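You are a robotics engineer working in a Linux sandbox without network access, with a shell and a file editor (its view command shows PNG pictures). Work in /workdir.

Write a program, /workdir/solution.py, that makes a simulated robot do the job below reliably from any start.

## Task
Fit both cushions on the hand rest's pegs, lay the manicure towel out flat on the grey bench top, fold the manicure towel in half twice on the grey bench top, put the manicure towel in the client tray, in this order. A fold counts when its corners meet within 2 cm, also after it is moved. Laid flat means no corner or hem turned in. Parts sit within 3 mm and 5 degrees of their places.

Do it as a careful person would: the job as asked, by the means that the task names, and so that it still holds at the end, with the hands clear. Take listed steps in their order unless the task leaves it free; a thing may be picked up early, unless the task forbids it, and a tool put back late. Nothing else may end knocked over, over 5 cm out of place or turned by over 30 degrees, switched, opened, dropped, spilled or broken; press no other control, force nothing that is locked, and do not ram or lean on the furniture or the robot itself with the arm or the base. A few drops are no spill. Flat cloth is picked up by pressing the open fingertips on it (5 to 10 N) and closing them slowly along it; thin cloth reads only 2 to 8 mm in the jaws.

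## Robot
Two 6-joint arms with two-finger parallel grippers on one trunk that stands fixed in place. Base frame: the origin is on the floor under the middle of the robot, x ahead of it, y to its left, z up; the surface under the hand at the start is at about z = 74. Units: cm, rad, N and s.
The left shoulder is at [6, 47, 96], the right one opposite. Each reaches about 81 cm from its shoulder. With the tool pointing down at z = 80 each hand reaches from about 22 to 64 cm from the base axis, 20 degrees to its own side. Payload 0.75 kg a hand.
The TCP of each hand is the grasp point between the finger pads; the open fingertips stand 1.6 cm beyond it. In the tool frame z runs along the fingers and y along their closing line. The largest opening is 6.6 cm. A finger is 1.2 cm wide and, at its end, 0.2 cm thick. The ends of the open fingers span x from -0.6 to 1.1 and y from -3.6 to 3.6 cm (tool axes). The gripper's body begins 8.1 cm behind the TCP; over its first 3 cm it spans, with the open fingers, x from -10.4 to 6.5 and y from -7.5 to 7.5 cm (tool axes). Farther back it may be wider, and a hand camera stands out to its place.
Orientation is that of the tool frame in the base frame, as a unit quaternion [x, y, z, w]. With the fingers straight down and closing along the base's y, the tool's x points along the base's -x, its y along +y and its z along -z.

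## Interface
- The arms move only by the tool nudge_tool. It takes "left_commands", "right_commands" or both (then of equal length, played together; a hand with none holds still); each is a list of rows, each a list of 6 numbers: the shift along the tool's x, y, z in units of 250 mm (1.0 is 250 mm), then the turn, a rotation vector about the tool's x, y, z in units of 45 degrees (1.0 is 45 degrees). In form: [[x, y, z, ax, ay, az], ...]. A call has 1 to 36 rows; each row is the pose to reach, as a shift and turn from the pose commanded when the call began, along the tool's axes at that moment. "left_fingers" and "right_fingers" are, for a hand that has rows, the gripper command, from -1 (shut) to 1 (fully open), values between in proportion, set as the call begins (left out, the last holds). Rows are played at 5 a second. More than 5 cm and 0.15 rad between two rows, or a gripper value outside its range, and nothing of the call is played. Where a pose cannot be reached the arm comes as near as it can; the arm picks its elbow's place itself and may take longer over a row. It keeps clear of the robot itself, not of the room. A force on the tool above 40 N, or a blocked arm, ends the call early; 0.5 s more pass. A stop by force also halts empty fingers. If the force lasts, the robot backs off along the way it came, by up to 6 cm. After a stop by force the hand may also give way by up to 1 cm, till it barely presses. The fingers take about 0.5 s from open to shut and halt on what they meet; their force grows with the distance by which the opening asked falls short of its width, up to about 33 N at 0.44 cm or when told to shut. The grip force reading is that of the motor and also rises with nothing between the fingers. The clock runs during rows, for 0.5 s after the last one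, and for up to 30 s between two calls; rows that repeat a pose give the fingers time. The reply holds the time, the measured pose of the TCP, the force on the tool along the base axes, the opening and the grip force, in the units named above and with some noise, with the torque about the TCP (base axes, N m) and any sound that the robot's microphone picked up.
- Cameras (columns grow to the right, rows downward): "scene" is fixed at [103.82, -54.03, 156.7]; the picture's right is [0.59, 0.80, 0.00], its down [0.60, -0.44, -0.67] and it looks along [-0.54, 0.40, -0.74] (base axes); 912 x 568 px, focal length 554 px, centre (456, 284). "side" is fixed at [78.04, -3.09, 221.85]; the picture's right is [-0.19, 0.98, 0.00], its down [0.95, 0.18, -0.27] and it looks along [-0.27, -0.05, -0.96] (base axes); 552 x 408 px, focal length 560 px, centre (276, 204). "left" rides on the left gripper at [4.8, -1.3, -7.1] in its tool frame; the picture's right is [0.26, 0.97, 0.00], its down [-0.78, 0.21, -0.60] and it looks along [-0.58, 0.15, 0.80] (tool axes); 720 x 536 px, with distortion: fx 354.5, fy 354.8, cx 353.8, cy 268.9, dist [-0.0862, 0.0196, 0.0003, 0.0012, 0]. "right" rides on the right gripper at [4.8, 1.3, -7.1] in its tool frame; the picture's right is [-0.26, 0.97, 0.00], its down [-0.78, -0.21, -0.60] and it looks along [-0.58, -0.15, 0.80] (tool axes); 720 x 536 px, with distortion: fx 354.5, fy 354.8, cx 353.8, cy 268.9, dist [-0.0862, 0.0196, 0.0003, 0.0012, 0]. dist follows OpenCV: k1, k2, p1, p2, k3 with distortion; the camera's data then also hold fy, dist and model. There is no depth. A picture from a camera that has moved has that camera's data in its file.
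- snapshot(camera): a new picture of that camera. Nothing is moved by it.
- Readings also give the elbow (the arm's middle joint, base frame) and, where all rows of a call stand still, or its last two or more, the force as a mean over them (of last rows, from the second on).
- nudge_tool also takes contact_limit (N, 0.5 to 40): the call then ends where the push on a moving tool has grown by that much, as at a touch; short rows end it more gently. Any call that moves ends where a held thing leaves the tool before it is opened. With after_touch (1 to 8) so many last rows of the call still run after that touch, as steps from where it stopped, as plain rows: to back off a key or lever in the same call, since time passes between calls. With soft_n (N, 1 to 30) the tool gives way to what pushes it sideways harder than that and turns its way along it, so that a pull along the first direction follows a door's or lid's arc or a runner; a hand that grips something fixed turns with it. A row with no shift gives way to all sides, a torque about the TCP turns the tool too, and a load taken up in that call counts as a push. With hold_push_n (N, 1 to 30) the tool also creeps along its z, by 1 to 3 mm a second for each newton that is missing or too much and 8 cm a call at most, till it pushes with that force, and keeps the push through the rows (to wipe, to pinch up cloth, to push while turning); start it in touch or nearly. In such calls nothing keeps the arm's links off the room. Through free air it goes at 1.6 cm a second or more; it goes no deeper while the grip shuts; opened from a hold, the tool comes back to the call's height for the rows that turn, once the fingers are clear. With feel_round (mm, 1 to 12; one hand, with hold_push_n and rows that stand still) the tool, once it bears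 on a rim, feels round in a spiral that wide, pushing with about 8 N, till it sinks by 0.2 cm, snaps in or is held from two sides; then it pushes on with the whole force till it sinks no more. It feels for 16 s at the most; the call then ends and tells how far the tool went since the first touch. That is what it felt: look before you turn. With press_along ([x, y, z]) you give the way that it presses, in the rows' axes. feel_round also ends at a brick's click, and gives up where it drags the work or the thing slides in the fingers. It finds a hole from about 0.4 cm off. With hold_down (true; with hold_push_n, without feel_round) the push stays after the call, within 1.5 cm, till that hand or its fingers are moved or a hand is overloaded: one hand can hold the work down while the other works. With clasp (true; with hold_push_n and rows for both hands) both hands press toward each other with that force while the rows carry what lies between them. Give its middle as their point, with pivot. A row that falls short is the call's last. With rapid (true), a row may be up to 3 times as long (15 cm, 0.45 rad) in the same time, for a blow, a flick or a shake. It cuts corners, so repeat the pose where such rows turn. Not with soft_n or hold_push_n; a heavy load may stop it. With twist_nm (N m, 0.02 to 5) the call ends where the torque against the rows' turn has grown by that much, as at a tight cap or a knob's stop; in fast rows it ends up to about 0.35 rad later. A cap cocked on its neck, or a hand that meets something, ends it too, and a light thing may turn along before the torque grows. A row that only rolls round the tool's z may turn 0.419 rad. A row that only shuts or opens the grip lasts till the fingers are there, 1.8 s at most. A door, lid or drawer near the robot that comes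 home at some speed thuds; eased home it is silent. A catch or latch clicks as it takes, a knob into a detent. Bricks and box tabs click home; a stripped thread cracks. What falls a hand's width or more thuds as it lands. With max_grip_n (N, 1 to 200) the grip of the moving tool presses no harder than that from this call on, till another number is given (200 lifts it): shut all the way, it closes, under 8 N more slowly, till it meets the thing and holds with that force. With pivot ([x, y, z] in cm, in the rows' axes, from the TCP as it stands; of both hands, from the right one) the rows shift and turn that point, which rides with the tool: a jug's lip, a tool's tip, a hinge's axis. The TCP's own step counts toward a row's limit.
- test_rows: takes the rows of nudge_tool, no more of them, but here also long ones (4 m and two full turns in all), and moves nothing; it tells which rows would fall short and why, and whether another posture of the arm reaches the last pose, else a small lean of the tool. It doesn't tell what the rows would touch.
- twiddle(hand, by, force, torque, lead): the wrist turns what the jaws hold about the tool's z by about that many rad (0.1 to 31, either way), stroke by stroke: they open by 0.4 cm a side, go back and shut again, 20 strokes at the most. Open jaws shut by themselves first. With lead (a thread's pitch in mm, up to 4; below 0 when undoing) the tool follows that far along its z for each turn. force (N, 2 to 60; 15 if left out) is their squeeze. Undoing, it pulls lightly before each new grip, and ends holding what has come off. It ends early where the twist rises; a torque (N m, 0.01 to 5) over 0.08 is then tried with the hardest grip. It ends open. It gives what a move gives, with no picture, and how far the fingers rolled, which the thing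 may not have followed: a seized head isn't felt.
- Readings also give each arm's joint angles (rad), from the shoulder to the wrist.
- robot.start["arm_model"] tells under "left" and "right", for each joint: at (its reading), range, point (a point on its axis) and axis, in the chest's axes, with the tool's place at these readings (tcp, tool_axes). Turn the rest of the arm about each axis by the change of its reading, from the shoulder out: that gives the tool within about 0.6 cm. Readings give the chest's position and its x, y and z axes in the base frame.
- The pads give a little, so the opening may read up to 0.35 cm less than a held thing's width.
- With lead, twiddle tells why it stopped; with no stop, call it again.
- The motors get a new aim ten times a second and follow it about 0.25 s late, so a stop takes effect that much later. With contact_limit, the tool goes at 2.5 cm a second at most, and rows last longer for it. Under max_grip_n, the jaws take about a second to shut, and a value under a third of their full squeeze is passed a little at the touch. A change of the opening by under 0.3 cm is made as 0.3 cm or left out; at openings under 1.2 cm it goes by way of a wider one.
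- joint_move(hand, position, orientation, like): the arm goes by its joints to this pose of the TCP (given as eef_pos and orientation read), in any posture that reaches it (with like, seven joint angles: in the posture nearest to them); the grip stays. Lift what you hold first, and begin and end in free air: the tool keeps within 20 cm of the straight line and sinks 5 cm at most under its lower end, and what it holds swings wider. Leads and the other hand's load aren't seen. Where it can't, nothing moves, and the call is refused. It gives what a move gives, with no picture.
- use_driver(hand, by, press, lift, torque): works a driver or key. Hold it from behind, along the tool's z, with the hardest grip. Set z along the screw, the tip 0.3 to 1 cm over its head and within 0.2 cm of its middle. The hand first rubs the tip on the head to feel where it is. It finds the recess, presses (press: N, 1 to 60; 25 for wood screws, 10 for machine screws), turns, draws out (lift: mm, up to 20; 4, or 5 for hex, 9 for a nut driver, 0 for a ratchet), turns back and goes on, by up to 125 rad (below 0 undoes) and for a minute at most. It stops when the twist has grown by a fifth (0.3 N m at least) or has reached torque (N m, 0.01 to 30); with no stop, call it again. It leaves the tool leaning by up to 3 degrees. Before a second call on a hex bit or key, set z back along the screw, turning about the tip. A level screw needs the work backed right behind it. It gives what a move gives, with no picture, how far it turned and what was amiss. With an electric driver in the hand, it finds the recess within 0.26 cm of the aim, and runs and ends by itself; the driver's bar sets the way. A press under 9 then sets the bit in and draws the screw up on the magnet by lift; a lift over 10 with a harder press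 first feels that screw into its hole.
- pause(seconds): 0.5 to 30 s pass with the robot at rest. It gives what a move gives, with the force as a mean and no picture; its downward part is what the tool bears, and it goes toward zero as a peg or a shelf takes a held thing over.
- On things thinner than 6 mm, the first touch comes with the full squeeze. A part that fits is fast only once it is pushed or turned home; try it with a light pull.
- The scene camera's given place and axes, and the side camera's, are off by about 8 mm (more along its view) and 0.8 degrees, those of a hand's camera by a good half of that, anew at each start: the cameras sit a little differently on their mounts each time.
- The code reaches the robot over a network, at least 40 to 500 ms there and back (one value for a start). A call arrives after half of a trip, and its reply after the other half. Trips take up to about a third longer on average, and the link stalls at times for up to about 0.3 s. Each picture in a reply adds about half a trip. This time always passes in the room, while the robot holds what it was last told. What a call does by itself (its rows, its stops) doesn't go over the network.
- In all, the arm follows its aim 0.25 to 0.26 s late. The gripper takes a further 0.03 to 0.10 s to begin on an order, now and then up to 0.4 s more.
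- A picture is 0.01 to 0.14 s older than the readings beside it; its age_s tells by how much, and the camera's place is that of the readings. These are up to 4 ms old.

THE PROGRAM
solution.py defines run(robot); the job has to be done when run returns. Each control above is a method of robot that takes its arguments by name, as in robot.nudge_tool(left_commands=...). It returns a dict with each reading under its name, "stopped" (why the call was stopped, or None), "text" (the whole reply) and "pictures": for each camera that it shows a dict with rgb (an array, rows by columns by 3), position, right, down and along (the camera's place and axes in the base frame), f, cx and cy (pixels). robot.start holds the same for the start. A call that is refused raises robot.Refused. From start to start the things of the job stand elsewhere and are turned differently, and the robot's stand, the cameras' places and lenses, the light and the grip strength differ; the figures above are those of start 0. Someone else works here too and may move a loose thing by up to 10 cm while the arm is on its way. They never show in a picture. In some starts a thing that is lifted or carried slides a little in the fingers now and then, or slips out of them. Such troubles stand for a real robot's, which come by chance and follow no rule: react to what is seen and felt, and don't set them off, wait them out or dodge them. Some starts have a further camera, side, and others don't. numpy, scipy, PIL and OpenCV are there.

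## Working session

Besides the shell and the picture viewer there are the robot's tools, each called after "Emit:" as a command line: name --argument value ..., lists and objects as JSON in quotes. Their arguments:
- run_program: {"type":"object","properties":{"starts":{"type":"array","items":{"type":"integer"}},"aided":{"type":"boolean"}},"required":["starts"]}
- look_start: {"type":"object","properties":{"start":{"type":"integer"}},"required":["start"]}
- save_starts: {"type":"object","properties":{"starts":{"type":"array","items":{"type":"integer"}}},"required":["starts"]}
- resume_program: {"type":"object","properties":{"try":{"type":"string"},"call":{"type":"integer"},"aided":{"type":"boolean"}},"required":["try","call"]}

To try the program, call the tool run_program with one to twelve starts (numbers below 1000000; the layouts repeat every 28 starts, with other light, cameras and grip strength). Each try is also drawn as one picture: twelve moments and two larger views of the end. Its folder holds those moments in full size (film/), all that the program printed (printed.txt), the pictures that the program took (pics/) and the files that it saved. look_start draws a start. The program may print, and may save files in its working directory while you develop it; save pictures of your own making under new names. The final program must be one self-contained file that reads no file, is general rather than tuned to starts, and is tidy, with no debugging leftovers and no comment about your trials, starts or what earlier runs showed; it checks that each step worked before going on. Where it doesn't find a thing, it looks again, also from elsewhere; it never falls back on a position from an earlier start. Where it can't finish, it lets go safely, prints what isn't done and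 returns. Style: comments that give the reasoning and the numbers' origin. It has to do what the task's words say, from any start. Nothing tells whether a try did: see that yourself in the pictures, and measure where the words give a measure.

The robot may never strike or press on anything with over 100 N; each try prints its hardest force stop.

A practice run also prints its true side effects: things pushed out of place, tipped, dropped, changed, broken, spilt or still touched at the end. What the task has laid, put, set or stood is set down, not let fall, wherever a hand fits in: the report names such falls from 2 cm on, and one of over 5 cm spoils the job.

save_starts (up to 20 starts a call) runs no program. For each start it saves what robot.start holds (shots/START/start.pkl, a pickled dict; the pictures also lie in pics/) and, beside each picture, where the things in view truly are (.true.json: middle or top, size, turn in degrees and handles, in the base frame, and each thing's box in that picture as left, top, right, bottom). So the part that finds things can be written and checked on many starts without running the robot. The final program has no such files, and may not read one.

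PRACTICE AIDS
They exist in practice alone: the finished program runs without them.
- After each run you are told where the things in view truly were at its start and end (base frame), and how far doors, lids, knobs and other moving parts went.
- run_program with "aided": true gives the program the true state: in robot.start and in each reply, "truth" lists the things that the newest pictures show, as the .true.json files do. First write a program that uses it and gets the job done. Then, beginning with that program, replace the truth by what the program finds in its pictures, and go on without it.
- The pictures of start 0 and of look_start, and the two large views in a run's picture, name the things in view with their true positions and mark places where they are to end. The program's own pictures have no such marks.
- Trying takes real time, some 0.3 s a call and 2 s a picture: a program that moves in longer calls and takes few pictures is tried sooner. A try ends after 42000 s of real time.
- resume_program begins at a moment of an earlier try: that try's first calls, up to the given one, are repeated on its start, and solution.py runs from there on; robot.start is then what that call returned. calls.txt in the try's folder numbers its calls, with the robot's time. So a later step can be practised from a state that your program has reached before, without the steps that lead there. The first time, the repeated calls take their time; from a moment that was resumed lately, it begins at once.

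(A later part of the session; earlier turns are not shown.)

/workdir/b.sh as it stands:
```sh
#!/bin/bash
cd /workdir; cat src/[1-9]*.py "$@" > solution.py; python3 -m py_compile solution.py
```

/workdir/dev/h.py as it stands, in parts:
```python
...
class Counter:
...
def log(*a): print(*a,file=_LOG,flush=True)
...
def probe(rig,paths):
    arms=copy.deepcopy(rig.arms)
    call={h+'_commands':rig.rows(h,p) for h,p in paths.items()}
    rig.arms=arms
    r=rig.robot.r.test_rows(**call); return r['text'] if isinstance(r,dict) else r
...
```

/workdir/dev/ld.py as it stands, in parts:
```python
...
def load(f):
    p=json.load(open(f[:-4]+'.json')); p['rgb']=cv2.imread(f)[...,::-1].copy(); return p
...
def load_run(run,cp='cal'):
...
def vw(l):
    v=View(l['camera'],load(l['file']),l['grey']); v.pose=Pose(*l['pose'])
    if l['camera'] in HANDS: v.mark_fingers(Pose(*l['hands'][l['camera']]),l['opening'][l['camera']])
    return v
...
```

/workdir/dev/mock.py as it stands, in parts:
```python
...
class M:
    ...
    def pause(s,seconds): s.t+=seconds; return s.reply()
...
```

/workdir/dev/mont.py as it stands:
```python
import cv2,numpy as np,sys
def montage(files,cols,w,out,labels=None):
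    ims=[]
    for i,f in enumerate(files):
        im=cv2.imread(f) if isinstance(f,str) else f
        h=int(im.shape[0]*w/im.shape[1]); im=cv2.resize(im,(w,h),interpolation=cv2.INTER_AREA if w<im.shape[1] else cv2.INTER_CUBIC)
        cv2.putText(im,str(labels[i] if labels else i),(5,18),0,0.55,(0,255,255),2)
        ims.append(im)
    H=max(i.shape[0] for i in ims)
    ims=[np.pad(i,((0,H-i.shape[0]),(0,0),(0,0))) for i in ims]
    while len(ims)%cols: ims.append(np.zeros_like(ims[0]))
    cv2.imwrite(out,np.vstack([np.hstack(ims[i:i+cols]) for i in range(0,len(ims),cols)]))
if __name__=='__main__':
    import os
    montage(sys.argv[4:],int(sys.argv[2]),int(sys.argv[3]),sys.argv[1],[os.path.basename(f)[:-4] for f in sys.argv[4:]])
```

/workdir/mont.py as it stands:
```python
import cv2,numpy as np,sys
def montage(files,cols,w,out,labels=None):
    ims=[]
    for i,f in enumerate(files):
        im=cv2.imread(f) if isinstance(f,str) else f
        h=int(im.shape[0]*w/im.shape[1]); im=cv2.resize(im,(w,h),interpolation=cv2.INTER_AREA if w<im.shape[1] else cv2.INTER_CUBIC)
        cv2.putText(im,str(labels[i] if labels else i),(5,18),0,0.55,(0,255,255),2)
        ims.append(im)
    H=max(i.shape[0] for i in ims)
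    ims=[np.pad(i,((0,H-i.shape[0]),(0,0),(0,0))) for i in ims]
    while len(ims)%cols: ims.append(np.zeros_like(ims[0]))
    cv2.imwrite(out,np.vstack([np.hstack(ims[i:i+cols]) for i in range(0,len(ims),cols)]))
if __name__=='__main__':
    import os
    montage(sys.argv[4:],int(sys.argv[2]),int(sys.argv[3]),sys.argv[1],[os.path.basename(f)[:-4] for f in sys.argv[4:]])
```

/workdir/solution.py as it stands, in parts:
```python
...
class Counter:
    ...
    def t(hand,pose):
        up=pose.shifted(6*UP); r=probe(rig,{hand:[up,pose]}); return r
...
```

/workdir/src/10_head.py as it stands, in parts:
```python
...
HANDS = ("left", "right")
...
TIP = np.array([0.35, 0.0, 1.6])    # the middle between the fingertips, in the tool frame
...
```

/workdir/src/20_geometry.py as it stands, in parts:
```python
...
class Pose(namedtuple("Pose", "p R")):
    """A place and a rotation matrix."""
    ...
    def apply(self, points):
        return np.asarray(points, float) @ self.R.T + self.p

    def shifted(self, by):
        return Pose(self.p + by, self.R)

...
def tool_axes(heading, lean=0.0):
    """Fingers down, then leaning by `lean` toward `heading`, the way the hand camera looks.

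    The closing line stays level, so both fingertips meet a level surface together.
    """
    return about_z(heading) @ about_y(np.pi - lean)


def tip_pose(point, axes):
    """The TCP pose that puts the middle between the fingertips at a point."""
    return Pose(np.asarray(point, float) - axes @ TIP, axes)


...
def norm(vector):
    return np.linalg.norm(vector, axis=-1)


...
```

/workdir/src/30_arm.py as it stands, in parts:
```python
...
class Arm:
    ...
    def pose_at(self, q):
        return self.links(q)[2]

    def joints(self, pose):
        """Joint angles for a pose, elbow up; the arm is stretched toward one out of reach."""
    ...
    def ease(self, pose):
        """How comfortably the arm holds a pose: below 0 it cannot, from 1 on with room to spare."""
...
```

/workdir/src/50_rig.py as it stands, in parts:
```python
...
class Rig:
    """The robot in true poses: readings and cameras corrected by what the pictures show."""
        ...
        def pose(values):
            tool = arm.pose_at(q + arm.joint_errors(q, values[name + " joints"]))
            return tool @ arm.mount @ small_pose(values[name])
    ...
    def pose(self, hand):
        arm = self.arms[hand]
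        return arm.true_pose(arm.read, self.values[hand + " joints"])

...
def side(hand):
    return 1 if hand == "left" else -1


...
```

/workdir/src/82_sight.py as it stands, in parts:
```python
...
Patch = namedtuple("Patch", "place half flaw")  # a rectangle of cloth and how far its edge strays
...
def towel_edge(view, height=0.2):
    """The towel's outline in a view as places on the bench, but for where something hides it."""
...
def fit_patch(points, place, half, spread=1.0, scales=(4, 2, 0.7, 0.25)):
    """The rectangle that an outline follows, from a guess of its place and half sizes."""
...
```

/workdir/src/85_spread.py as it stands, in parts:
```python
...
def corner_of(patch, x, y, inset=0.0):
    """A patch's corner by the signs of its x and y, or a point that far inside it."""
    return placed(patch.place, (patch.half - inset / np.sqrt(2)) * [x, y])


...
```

View /workdir/v/a.png

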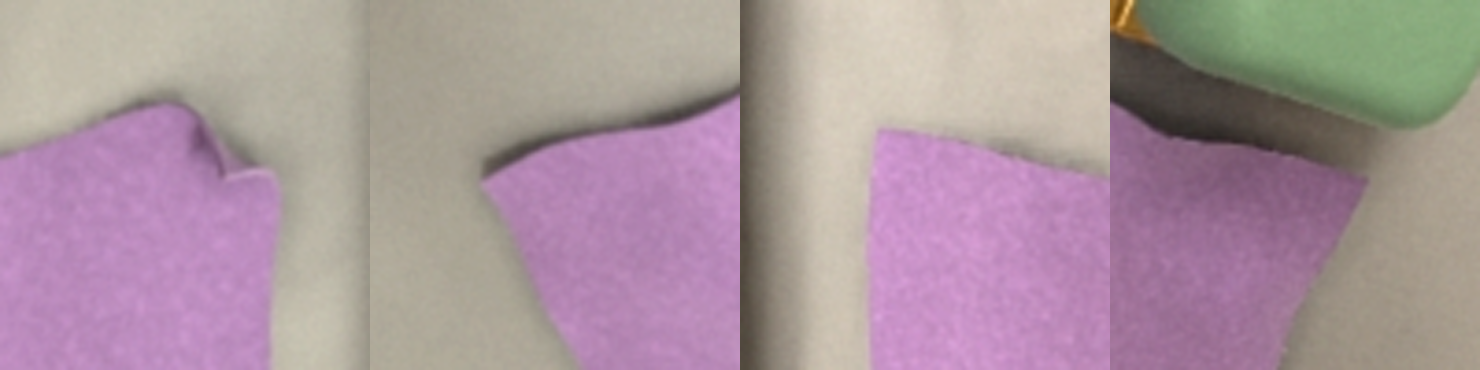

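```bash
cd /workdir; cat > dev/p1.py <<'P'
import re
@guarded
def run(robot):
    rig=Rig(Counter(robot))
    for h in HANDS: rig.values[h+' joints']*=0
    def ok(hand,pose):
        arm=rig.arms[hand]; q0,q1=arm.joints(arm.read),arm.joints(pose.shifted([8,0,8]))
        path=[arm.pose_at(q0+s*(q1-q0)) for s in (.25,.5,.75,1)]+[pose]
        r=probe(rig,{hand:path}); m=re.search(r'fall short: row ([\d, ]+)',r)
        return not(m and '5' in m.group(1)),r
    def bis(hand,y,z,head,lean):
        lo,hi=10,42; why=''
        for _ in range(6):
            x=(lo+hi)/2; p=tip_pose([x,y,z],tool_axes(np.radians(head),np.radians(lean)))
            g,r=ok(hand,p) if rig.arms[hand].ease(p)>-.3 or x<26 else (True,'')
            if g: hi=x
            else: lo=x; why=r
        log(hand,'y',y,'z',z,'head',head,'lean',lean,'x>=',hi,re.sub(r'.*?\(row \d: ','',why)[:50])
    for y in (-4,2,12,24,36):
        for head,lean in ((180,0),(180,-10),(180,-25),(-90,0),(0,0),(0,20),(-133,0),(-45,0)):
            if y>12 and head==180: continue
            bis('left',y,73.6,head,lean)
    for z in (78,84,100):
        for head,lean in ((180,-10),(-90,0),(0,0)): bis('left',2,z,head,lean)
    for y in (-4,-24,-45): bis('right',y,73.6,90,0)
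P
./b.sh dev/h.py dev/p1.py
```

```text
(no output)
```

Emit:
run_program --starts '[7]' --aided true

```text
start 7: the program ran to its end; ended at 28 s after 270 calls; force stops 0; side effects: none; picture: runs/074_start7/film.png
truly, at the start (base frame, cm): cushion middle [32.0, 28.7, 75.8], turned -72.0 degrees; cushion middle [36.6, 6.5, 75.8], turned -4.0 degrees; manicure towel middle [37.4, -17.9, 76.1], its own corners [[38.6, -9.6, 74.1], [26.7, -15.4, 75.0], [45.4, -26.3, 74.1], [40.7, -11.5, 76.3]], 26% lying open; grey bench top top [48.0, -10.0, 74.0], turned -90.0 degrees; tray top [48.5, -47.3, 74.4], turned -93.0 degrees; hand rest middle [44.0, 24.5, 77.1], turned -90.0 degrees
truly, at the end (base frame, cm): cushion middle [32.0, 28.7, 75.8], turned -72.0 degrees; cushion middle [36.6, 6.5, 75.8], turned -4.0 degrees; manicure towel middle [37.4, -17.9, 76.1], its own corners [[38.6, -9.6, 74.1], [26.7, -15.4, 75.0], [45.4, -26.3, 74.1], [40.7, -11.5, 76.3]], 26% lying open; grey bench top top [48.0, -10.0, 74.0], turned -90.0 degrees; tray top [48.5, -47.3, 74.4], turned -93.0 degrees; hand rest middle [44.0, 24.5, 77.1], turned -90.0 degrees
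```

```bash
cd /workdir; cut -c1-120 runs/074_start7/log.txt
```

```text
left y -4 z 73.6 head 180 lean 0 x>= 35.5 joint 2, 6 at its end (1 is at the shoulder); shor
left y -4 z 73.6 head 180 lean -10 x>= 39.0 joint 2 at its end (1 is at the shoulder); short b
left y -4 z 73.6 head 180 lean -25 x>= 42 the arm is stretched; short by 5.4 cm and 5.323 ra
left y -4 z 73.6 head -90 lean 0 x>= 23.5 the arm would meet the robot's body; short by 0.9 
left y -4 z 73.6 head 0 lean 0 x>= 23.0 the arm would meet the robot's body; short by 0.8 
left y -4 z 73.6 head 0 lean 20 x>= 27.0 the arm would meet the robot's body; short by 0.4 
left y -4 z 73.6 head -133 lean 0 x>= 24.0 the arm would meet the robot's body; short by 0.9 
left y -4 z 73.6 head -45 lean 0 x>= 23.5 the arm would meet the robot's body; short by 0.6 
left y 2 z 73.6 head 180 lean 0 x>= 34.0 joint 6 at its end (1 is at the shoulder); short b
left y 2 z 73.6 head 180 lean -10 x>= 37.5 joint 6 at its end (1 is at the shoulder); short b
left y 2 z 73.6 head 180 lean -25 x>= 42 joint 6 at its end (1 is at the shoulder); short b
left y 2 z 73.6 head -90 lean 0 x>= 25.5 the arm would meet the robot's body; short by 0.4 
left y 2 z 73.6 head 0 lean 0 x>= 24.0 the arm would meet the robot's body; short by 0.4 
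left y 2 z 73.6 head 0 lean 20 x>= 27.0 the arm would meet the robot's body; short by 0.5 
left y 2 z 73.6 head -133 lean 0 x>= 25.0 the arm would meet the robot's body; short by 0.5 
left y 2 z 73.6 head -45 lean 0 x>= 24.0 the arm would meet the robot's body; short by 0.5 
left y 12 z 73.6 head 180 lean 0 x>= 26.0 joint 6 at its end (1 is at the shoulder); short b
left y 12 z 73.6 head 180 lean -10 x>= 39.5 joint 6 at its end (1 is at the shoulder); short b
left y 12 z 73.6 head 180 lean -25 x>= 42 joint 6 at its end (1 is at the shoulder); short b
left y 12 z 73.6 head -90 lean 0 x>= 25.5 the arm would meet the robot's body; short by 0.4 
left y 12 z 73.6 head 0 lean 0 x>= 24.0 the arm would meet the robot's body; short by 0.5 
left y 12 z 73.6 head 0 lean 20 x>= 27.0 the arm would meet the robot's body; short by 0.5 
left y 12 z 73.6 head -133 lean 0 x>= 25.0 the arm would meet the robot's body; short by 0.5 
left y 12 z 73.6 head -45 lean 0 x>= 24.0 the arm would meet the robot's body; short by 0.5 
left y 24 z 73.6 head -90 lean 0 x>= 25.5 the arm would meet the robot's body; short by 0.5 
left y 24 z 73.6 head 0 lean 0 x>= 24.0 the arm would meet the robot's body; short by 0.5 
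left y 24 z 73.6 head 0 lean 20 x>= 27.0 the arm would meet the robot's body; short by 0.7 
left y 24 z 73.6 head -133 lean 0 x>= 25.0 the arm would meet the robot's body; short by 0.5 
left y 24 z 73.6 head -45 lean 0 x>= 24.0 the arm would meet the robot's body; short by 0.5 
left y 36 z 73.6 head -90 lean 0 x>= 25.5 the arm would meet the robot's body; short by 0.5 
left y 36 z 73.6 head 0 lean 0 x>= 24.0 the arm would meet the robot's body; short by 0.4 
left y 36 z 73.6 head 0 lean 20 x>= 26.0 the arm would meet the robot's body; short by 2.2 
left y 36 z 73.6 head -133 lean 0 x>= 25.0 the arm would meet the robot's body; short by 0.6 
left y 36 z 73.6 head -45 lean 0 x>= 24.0 the arm would meet the robot's body; short by 0.6 
left y 2 z 78 head 180 lean -10 x>= 37.5 joint 6 at its end (1 is at the shoulder); short b
left y 2 z 78 head -90 lean 0 x>= 23.5 the arm would meet the robot's body; short by 0.5 
left y 2 z 78 head 0 lean 0 x>= 19.5 the arm would meet the robot's body; short by 0.6 
left y 2 z 84 head 180 lean -10 x>= 37.5 joint 6 at its end (1 is at the shoulder); short b
left y 2 z 84 head -90 lean 0 x>= 10.5 
left y 2 z 84 head 0 lean 0 x>= 10.5 
left y 2 z 100 head 180 lean -10 x>= 37.5 the arm is stretched; short by 1.6 cm and 4.835 ra
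left y 2 z 100 head -90 lean 0 x>= 10.5 
left y 2 z 100 head 0 lean 0 x>= 10.5 
right y -4 z 73.6 head 90 lean 0 x>= 25.5 the arm would meet the robot's body; short by 0.4 
right y -24 z 73.6 head 90 lean 0 x>= 25.5 the arm would meet the robot's body; short by 0.5 
right y -45 z 73.6 head 90 lean 0 x>= 25.5 the arm would meet the robot's body; short by 0.7 
```

```bash
cd /workdir; cat > dev/p2.py <<'P'
@guarded
def run(robot):
    a=time.time(); robot.pause(seconds=8); print('wall %.0f %.0f'%(a%10000,time.time()%10000))
P
./b.sh dev/h.py dev/p2.py; grep -n "ease" src/60_survey.py src/70_cushions.py
```

```text
src/60_survey.py:116:        pose = next((p for p in poses if arm.ease(p) > 0.4 and p.apply(TIP)[2] > BENCH_Z + 11
src/60_survey.py:144:        if rig.arms["left"].ease(pose) > 0:
src/70_cushions.py:99:            ease = min(arm.ease(pose.shifted(lift * UP))
src/70_cushions.py:102:            options.append((min(ease, 0.6) + min(room, 1.5) / 2 - 0.3 * abs(lean - 0.33)
src/70_cushions.py:103:                            - 9 * (ease < 0), grip, held))
src/70_cushions.py:219:        pose = max(poses, key=lambda p: min(rig.arms["left"].ease(p), 0.5) - 9 * (p.p[0] < 22))
```

Emit:
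run_program --starts '[7]' --aided true

```text
start 7: the program ran to its end; ended at 9 s after 1 calls; force stops 0; side effects: none; picture: runs/075_start7/film.png
truly, at the start (base frame, cm): cushion middle [32.0, 28.7, 75.8], turned -72.0 degrees; cushion middle [36.6, 6.5, 75.8], turned -4.0 degrees; manicure towel middle [37.4, -17.9, 76.1], its own corners [[38.6, -9.6, 74.1], [26.7, -15.4, 75.0], [45.4, -26.3, 74.1], [40.7, -11.5, 76.3]], 26% lying open; grey bench top top [48.0, -10.0, 74.0], turned -90.0 degrees; tray top [48.5, -47.3, 74.4], turned -93.0 degrees; hand rest middle [44.0, 24.5, 77.1], turned -90.0 degrees
truly, at the end (base frame, cm): cushion middle [32.0, 28.7, 75.8], turned -72.0 degrees; cushion middle [36.6, 6.5, 75.8], turned -4.0 degrees; manicure towel middle [37.4, -17.9, 76.1], its own corners [[38.6, -9.6, 74.1], [26.7, -15.4, 75.0], [45.4, -26.3, 74.1], [40.7, -11.5, 76.3]], 26% lying open; grey bench top top [48.0, -10.0, 74.0], turned -90.0 degrees; tray top [48.5, -47.3, 74.4], turned -93.0 degrees; hand rest middle [44.0, 24.5, 77.1], turned -90.0 degrees
wall 2916 2925
```

Emit:
resume_program --try "074_start7" --call 2 --aided true

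```text
start 7: the program ran to its end; ended at 9 s after 1 calls; force stops 0; side effects: none; picture: runs/076_start7/film.png
truly, at the start (base frame, cm): cushion middle [32.0, 28.7, 75.8], turned -72.0 degrees; cushion middle [36.6, 6.5, 75.8], turned -4.0 degrees; manicure towel middle [37.4, -17.9, 76.1], its own corners [[38.6, -9.6, 74.1], [26.7, -15.4, 75.0], [45.4, -26.3, 74.1], [40.7, -11.5, 76.3]], 26% lying open; grey bench top top [48.0, -10.0, 74.0], turned -90.0 degrees; tray top [48.5, -47.3, 74.4], turned -93.0 degrees; hand rest middle [44.0, 24.5, 77.1], turned -90.0 degrees
truly, at the end (base frame, cm): cushion middle [32.0, 28.7, 75.8], turned -72.0 degrees; cushion middle [36.6, 6.5, 75.8], turned -4.0 degrees; manicure towel middle [37.4, -17.9, 76.1], its own corners [[38.6, -9.6, 74.1], [26.7, -15.4, 75.0], [45.4, -26.3, 74.1], [40.7, -11.5, 76.3]], 26% lying open; grey bench top top [48.0, -10.0, 74.0], turned -90.0 degrees; tray top [48.5, -47.3, 74.4], turned -93.0 degrees; hand rest middle [44.0, 24.5, 77.1], turned -90.0 degrees
wall 2957 2966
```

```bash
cd /workdir; cat > dev/o1.py <<'P'
exec(open('/workdir/dev/ld.py').read())
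# hull-based tips of the M in fixed views
def hull_tips(points, line_x):
    angles=np.radians(np.arange(-75,76,3))
    support=points[np.argmax(points@np.array([np.cos(angles),np.sin(angles)]),0)]
    out=[]
    for i in range(len(angles)):
        same=norm(support-support[i])<1.2
        out.append((same.sum()*3,support[same].mean(0),angles[same].mean()))
    res=[]
    for n,p,a in sorted(out,key=lambda o:-o[0]):
        if n>=12 and p[0]>line_x+9 and all(norm(p-q[1])>4 for q in res): res.append((n,p,a))
    return res
ims=[]
for run in ['071_start4','071_start10','072_start0','072_start4','072_start7']:
    rig,L=load_run('/workdir/runs/'+run,'M'); n=pickle.load(open(f'/workdir/runs/{run}/cp_M.pkl','rb'))['n']
    for l in [l for l in L if n-2<l['n']<=n]:
        v=vw(l); hands={h:Pose(*l['hands'][h]).apply(TIP)[:2] for h in HANDS}; mid=(hands['left']+hands['right'])/2
        pts=towel_edge(v); T=hull_tips(pts-mid,0)
        c=[t for t in l['truth'] if t['name']=='manicure towel']
        print(run,l['camera'],[(n_,p.round(1).tolist(),int(np.degrees(a))) for n_,p,a in T],'truth',[ (np.array(q[:2])-mid).round(1).tolist() for q in c[0]['own_corners'] if q[0]>mid[0]+6] if c else None)
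P
python3 dev/o1.py
cat > dev/o2.py <<'P'
exec(open('/workdir/dev/ld.py').read())
st=pickle.load(open('/workdir/runs/072_start7/cp_flat.pkl','rb'))['extra']; sheet=Patch(*st['sheet']); edges=st['edges']
for hand in HANDS:
    own=fit_patch(edges[hand],sheet.place,sheet.half,spread=0.03,scales=(0.7,0.25))
    print(hand,[round(norm(edges[hand]-corner_of(own,x,side(hand))).min(),2) for x in (-1,1)], [corner_of(own,x,side(hand)) for x in (-1,1)])
P
python3 dev/o2.py
```

```text
071_start4 scene [(np.int64(66), [18.9, -7.0], -22), (np.int64(42), [15.8, 8.9], 31)] truth [[19.7, -7.3], [16.7, 8.2]]
071_start4 side [(np.int64(63), [18.9, -7.4], -21), (np.int64(42), [15.6, 8.6], 31)] truth [[19.7, -7.3], [16.6, 8.2]]
071_start10 scene [(np.int64(54), [19.8, -6.8], -19), (np.int64(48), [17.4, 9.9], 31)] truth [[19.7, -6.5], [17.5, 10.0]]
071_start10 side [(np.int64(57), [19.6, -6.8], -20), (np.int64(48), [17.2, 10.0], 31)] truth [[19.7, -6.5], [17.5, 10.0]]
072_start0 scene [(np.int64(48), [16.9, -0.6], -13), (np.int64(48), [13.0, 14.6], 52)] truth [[17.0, -0.5], [12.7, 12.7]]
072_start0 side [(np.int64(51), [16.8, -0.7], -14), (np.int64(48), [12.9, 14.5], 52)] truth [[17.0, -0.5], [12.7, 12.7]]
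072_start4 scene [(np.int64(84), [19.3, -6.1], -13)] truth [[14.0, 5.1], [20.0, -6.6]]
072_start4 side [(np.int64(84), [19.2, -6.5], -13)] truth [[14.0, 5.1], [20.0, -6.6]]
072_start7 scene [(np.int64(45), [12.7, 11.8], 42), (np.int64(33), [14.9, -14.0], -24), (np.int64(21), [11.1, -18.7], -50)] truth [[7.5, 10.2], [11.1, -14.8]]
072_start7 side [(np.int64(45), [11.7, 12.9], 54), (np.int64(36), [15.0, -13.7], -22), (np.int64(33), [11.2, -18.2], -60)] truth [[7.5, 10.2], [11.1, -14.8]]
left [np.float64(0.17), np.float64(0.53)] [array([23.23, 13.5 ]), array([50.94, 13.58])]
right [np.float64(1.17), np.float64(0.19)] [array([ 23.18, -26.4 ]), array([ 50.89, -26.11])]
```

```bash
cd /workdir; wc -l src/*.py; cat src/10_head.py src/20_geometry.py src/30_arm.py
```

```text
    32 src/10_head.py
   148 src/20_geometry.py
    79 src/30_arm.py
   185 src/40_vision.py
   251 src/50_rig.py
   157 src/60_survey.py
   258 src/70_cushions.py
   207 src/75_room.py
   198 src/80_cloth.py
   108 src/82_sight.py
   283 src/85_spread.py
   141 src/87_fold.py
    61 src/88_tray.py
    52 src/90_run.py
  2160 total
"""Fit two cushions on a hand rest, spread a towel, fold it twice and put it in the tray.

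Units are cm, rad and N unless a name says degrees; all places are in the base frame.
"""
from collections import namedtuple
from itertools import chain

import cv2
import numpy as np
from scipy.ndimage import distance_transform_edt, gaussian_filter1d, map_coordinates
from scipy.spatial.transform import Rotation

HANDS = ("left", "right")
BENCH_Z = 74.0          # given height of the work surface
MAX_OPENING = 6.6       # given
TIP = np.array([0.35, 0.0, 1.6])    # the middle between the fingertips, in the tool frame

# Sizes of the things, measured in close pictures of them.
REST_HALF = (9.0, 3.2)  # half length and half width over the legs
PLATE_TOP = 5.0         # the plate's height over the bench
PEG_HEIGHT = 1.2
SEAT_OFFSET = 4.5       # from the rest's middle to the middle of each pair of pegs
CUSHION = (8.6, 5.2, 3.6)
TOWEL_LONG, TOWEL_SHORT = 39.8, 27.6
TRAY_HALF = (14.0, 11.0)
TRAY_RIM, TRAY_FLOOR = 2.2, 0.4


class Failed(Exception):
    """A step did not work; the text says what was seen."""


# ---------------------------------------------------------------- geometry

UP = np.array([0.0, 0.0, 1.0])


class Pose(namedtuple("Pose", "p R")):
    """A place and a rotation matrix."""

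    def __matmul__(self, other):
        return Pose(self.p + self.R @ other.p, self.R @ other.R)

    def inverse(self):
        return Pose(-self.R.T @ self.p, self.R.T)

    def apply(self, points):
        return np.asarray(points, float) @ self.R.T + self.p

    def shifted(self, by):
        return Pose(self.p + by, self.R)

    def towards(self, other, share):
        turn = rotvec(self.R.T @ other.R)
        return Pose(self.p + share * (other.p - self.p), self.R @ rotation(share * turn))


def rotation(vector):
    return cv2.Rodrigues(np.asarray(vector, float))[0]


def rotvec(matrix):
    return Rotation.from_matrix(matrix).as_rotvec()


def about_y(angle):
    c, s = np.cos(angle), np.sin(angle)
    return np.array([[c, 0, s], [0, 1, 0], [-s, 0, c]])


def about_z(angle):
    c, s = np.cos(angle), np.sin(angle)
    return np.array([[c, -s, 0], [s, c, 0], [0, 0, 1]])


def small_pose(six):
    """The pose given by a shift and a rotation vector."""
    return Pose(np.asarray(six[:3], float), rotation(six[3:]))


def flat_pose(place, z=BENCH_Z):
    """The pose of a thing that stands at (x, y, yaw)."""
    return Pose(np.array([place[0], place[1], z]), about_z(place[2]))


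def tool_axes(heading, lean=0.0):
    """Fingers down, then leaning by `lean` toward `heading`, the way the hand camera looks.

    The closing line stays level, so both fingertips meet a level surface together.
    """
    return about_z(heading) @ about_y(np.pi - lean)


def tip_pose(point, axes):
    """The TCP pose that puts the middle between the fingertips at a point."""
    return Pose(np.asarray(point, float) - axes @ TIP, axes)


def at_height(xy, height):
    return np.array([xy[0], xy[1], BENCH_Z + height])


def norm(vector):
    return np.linalg.norm(vector, axis=-1)


def unit(vector):
    return vector / np.maximum(norm(vector), 1e-9)[..., None]


def direction(angle):
    return np.array([np.cos(angle), np.sin(angle)])


def angle_of(vector):
    return np.arctan2(vector[1], vector[0])


def wrap(angle, period=2 * np.pi):
    return (angle + period / 2) % period - period / 2


def grid(*axes):
    return np.stack(np.meshgrid(*axes, indexing="ij"), -1).reshape(-1, len(axes)).astype(float)


def box_distance(points, half):
    """Signed distance of points from a box round the origin."""
    beyond = np.abs(points) - half
    return norm(np.maximum(beyond, 0)) + np.minimum(beyond.max(-1), 0)


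def hull_distance(corners, points):
    """Signed distance of 2-D points from the convex hull of some corners."""
    hull = corners[cv2.convexHull(corners.astype(np.float32), returnPoints=False)[:, 0]]
    edges = np.roll(hull, -1, 0) - hull
    normals = unit(np.c_[edges[:, 1], -edges[:, 0]])
    return (points @ normals.T - (hull * normals).sum(1)).max(1)


def robust_fit(groups, values, priors, scales, rounds=6):
    """Gauss-Newton fit with Cauchy weights; changes the blocks named in `priors`.

    groups: (names, function) pairs, the function giving residuals for `values`.
    priors: name -> (mean, spread).  scales: the residual sizes still trusted, coarse to fine.
    """
    span, size = {}, 0
    for name in priors:
        span[name] = slice(size, size + len(values[name]))
        size += len(values[name])
    mean = np.concatenate([np.broadcast_to(priors[n][0], len(values[n])) for n in priors])
    spread = np.concatenate([np.broadcast_to(priors[n][1], len(values[n])) for n in priors])
    for scale in scales:
        for _ in range(rounds):
            now = np.concatenate([values[n] for n in priors])
            normal, slope = np.diag(spread ** -2.0), (now - mean) / spread ** 2
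            for names, function in groups:
                misfit = function(values, scale)
                columns, jacobian = [], []
                for name in (n for n in names if n in span):
                    for k in range(len(values[name])):
                        nudged = values[name].copy()
                        nudged[k] += 1e-5
                        change = (function({**values, name: nudged}, scale) - misfit) / 1e-5
                        jacobian.append(np.where(np.abs(change) < 1e4, change, 0))
                        columns.append(span[name].start + k)
                if not columns or not len(misfit):
                    continue
                # Points of one outline share their errors: it counts as 20 points at most.
                weight = min(1, 20 / len(misfit)) / (scale ** 2 + misfit ** 2)
                jacobian = np.array(jacobian)
                normal[np.ix_(columns, columns)] += (jacobian * weight) @ jacobian.T
                slope[columns] += (jacobian * weight) @ misfit
            step = -np.linalg.solve(normal, slope)
            for name in priors:
                values[name] = values[name] + step[span[name]]
            if step @ normal @ step < 0.01:
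                break


# ---------------------------------------------------------------- the arms

# How far each joint (waist to wrist roll) stays behind its command, a little under the dead
# band that the joint readings show, so that making up for it does not overshoot.
FRICTION = np.array([0.0025, 0.016, 0.004, 0.002, 0.003, 0.002])
ROW_SHIFT, ROW_TURN = 3.2, 0.10     # the limits of 5 cm and 0.15 rad, less room for FRICTION
MAX_ROWS = 36


class Arm:
    """Closed-form kinematics of one arm, and the state of its command."""

    def __init__(self, name, start):
        self.name = name
        model = start["arm_model"][name]
        points = np.array(model["point"])
        self.shoulder = points[1] + start["chest position"]
        upper = points[3] - points[1]
        self.upper, self.fore = norm(upper), norm(points[5] - points[3])
        self.hand = norm(model["tcp"] - points[5])
        self.bend = np.arctan2(norm(upper[:2]), upper[2]) - model["at"][1]
        self.limits = np.delete(np.array(model["range"]), 2, axis=0)
        self.update(start)
        self.mount = self.read.inverse() @ camera_pose(start["pictures"][name])
        self.aim = self.joints(self.read)   # the joint readings last asked for
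        self.lag = np.zeros(6)              # what the command adds to them against friction
        self.pressing = False               # True while something keeps the tool from its aim

    def update(self, reply):
        self.read = Pose(np.array(reply[self.name + "_eef_pos"]),
                         Rotation.from_quat(reply[self.name + "_orientation"]).as_matrix())
        self.opening = reply[self.name + "_opening"]
        self.force = np.array(reply[self.name + "_wrist_force"])

    def links(self, q):
        """Elbow, wrist and tool pose at joint angles q."""
        plane = about_z(q[0])
        elbow = self.shoulder + self.upper * plane @ about_y(q[1] + self.bend)[:, 2]
        forearm = plane @ about_y(q[1] + q[2])
        wrist = elbow + self.fore * forearm[:, 2]
        axes = forearm @ about_z(q[3]) @ about_y(q[4]) @ about_z(q[5])
        return elbow, wrist, Pose(wrist + self.hand * axes[:, 2], axes)

    def pose_at(self, q):
        return self.links(q)[2]

    def joints(self, pose):
        """Joint angles for a pose, elbow up; the arm is stretched toward one out of reach."""
        to_wrist = pose.p - self.hand * pose.R[:, 2] - self.shoulder
        span = min(norm(to_wrist), self.upper + self.fore - 1e-6)
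        slope = np.arctan2(norm(to_wrist[:2]), to_wrist[2])
        spread = (self.upper ** 2 - self.fore ** 2) / span
        upper = slope - np.arccos(np.clip((span + spread) / (2 * self.upper), -1, 1))
        fore = slope + np.arccos(np.clip((span - spread) / (2 * self.fore), -1, 1))
        waist, shoulder = angle_of(to_wrist), upper - self.bend
        wrist = (about_z(waist) @ about_y(fore)).T @ pose.R
        return np.array([waist, shoulder, fore - shoulder, angle_of(wrist[:2, 2]),
                         np.arccos(np.clip(wrist[2, 2], -1, 1)),
                         np.arctan2(wrist[2, 1], -wrist[2, 0])])

    def joint_errors(self, q, errors):
        """True minus read joint angles: six offsets, and sag of shoulder and elbow."""
        reach = np.sin(q[1] + self.bend) * self.upper + np.sin(q[1] + q[2]) * self.fore
        return errors[:6] + np.array([0, errors[6], errors[7], 0, 0, 0]) * (reach - 50) / 50

    def true_pose(self, read, errors):
        q = self.joints(read)
        return self.pose_at(q + self.joint_errors(q, errors))

    def ease(self, pose):
        """How comfortably the arm holds a pose: below 0 it cannot, from 1 on with room to spare."""
        q = self.joints(pose)
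        stretch = self.upper + self.fore - norm(pose.p - self.hand * pose.R[:, 2] - self.shoulder)
        room = np.minimum(q - self.limits[:, 0], self.limits[:, 1] - q).min()
        # Near a straight wrist (q[4] = 0) the forearm would have to spin, so that is kept off.
        return min((stretch - 1.0) / 3.0, (room - 0.15) / 0.2, (q[4] - 0.2) / 0.3,
                   (1.9 - abs(q[3])) / 0.6)
```

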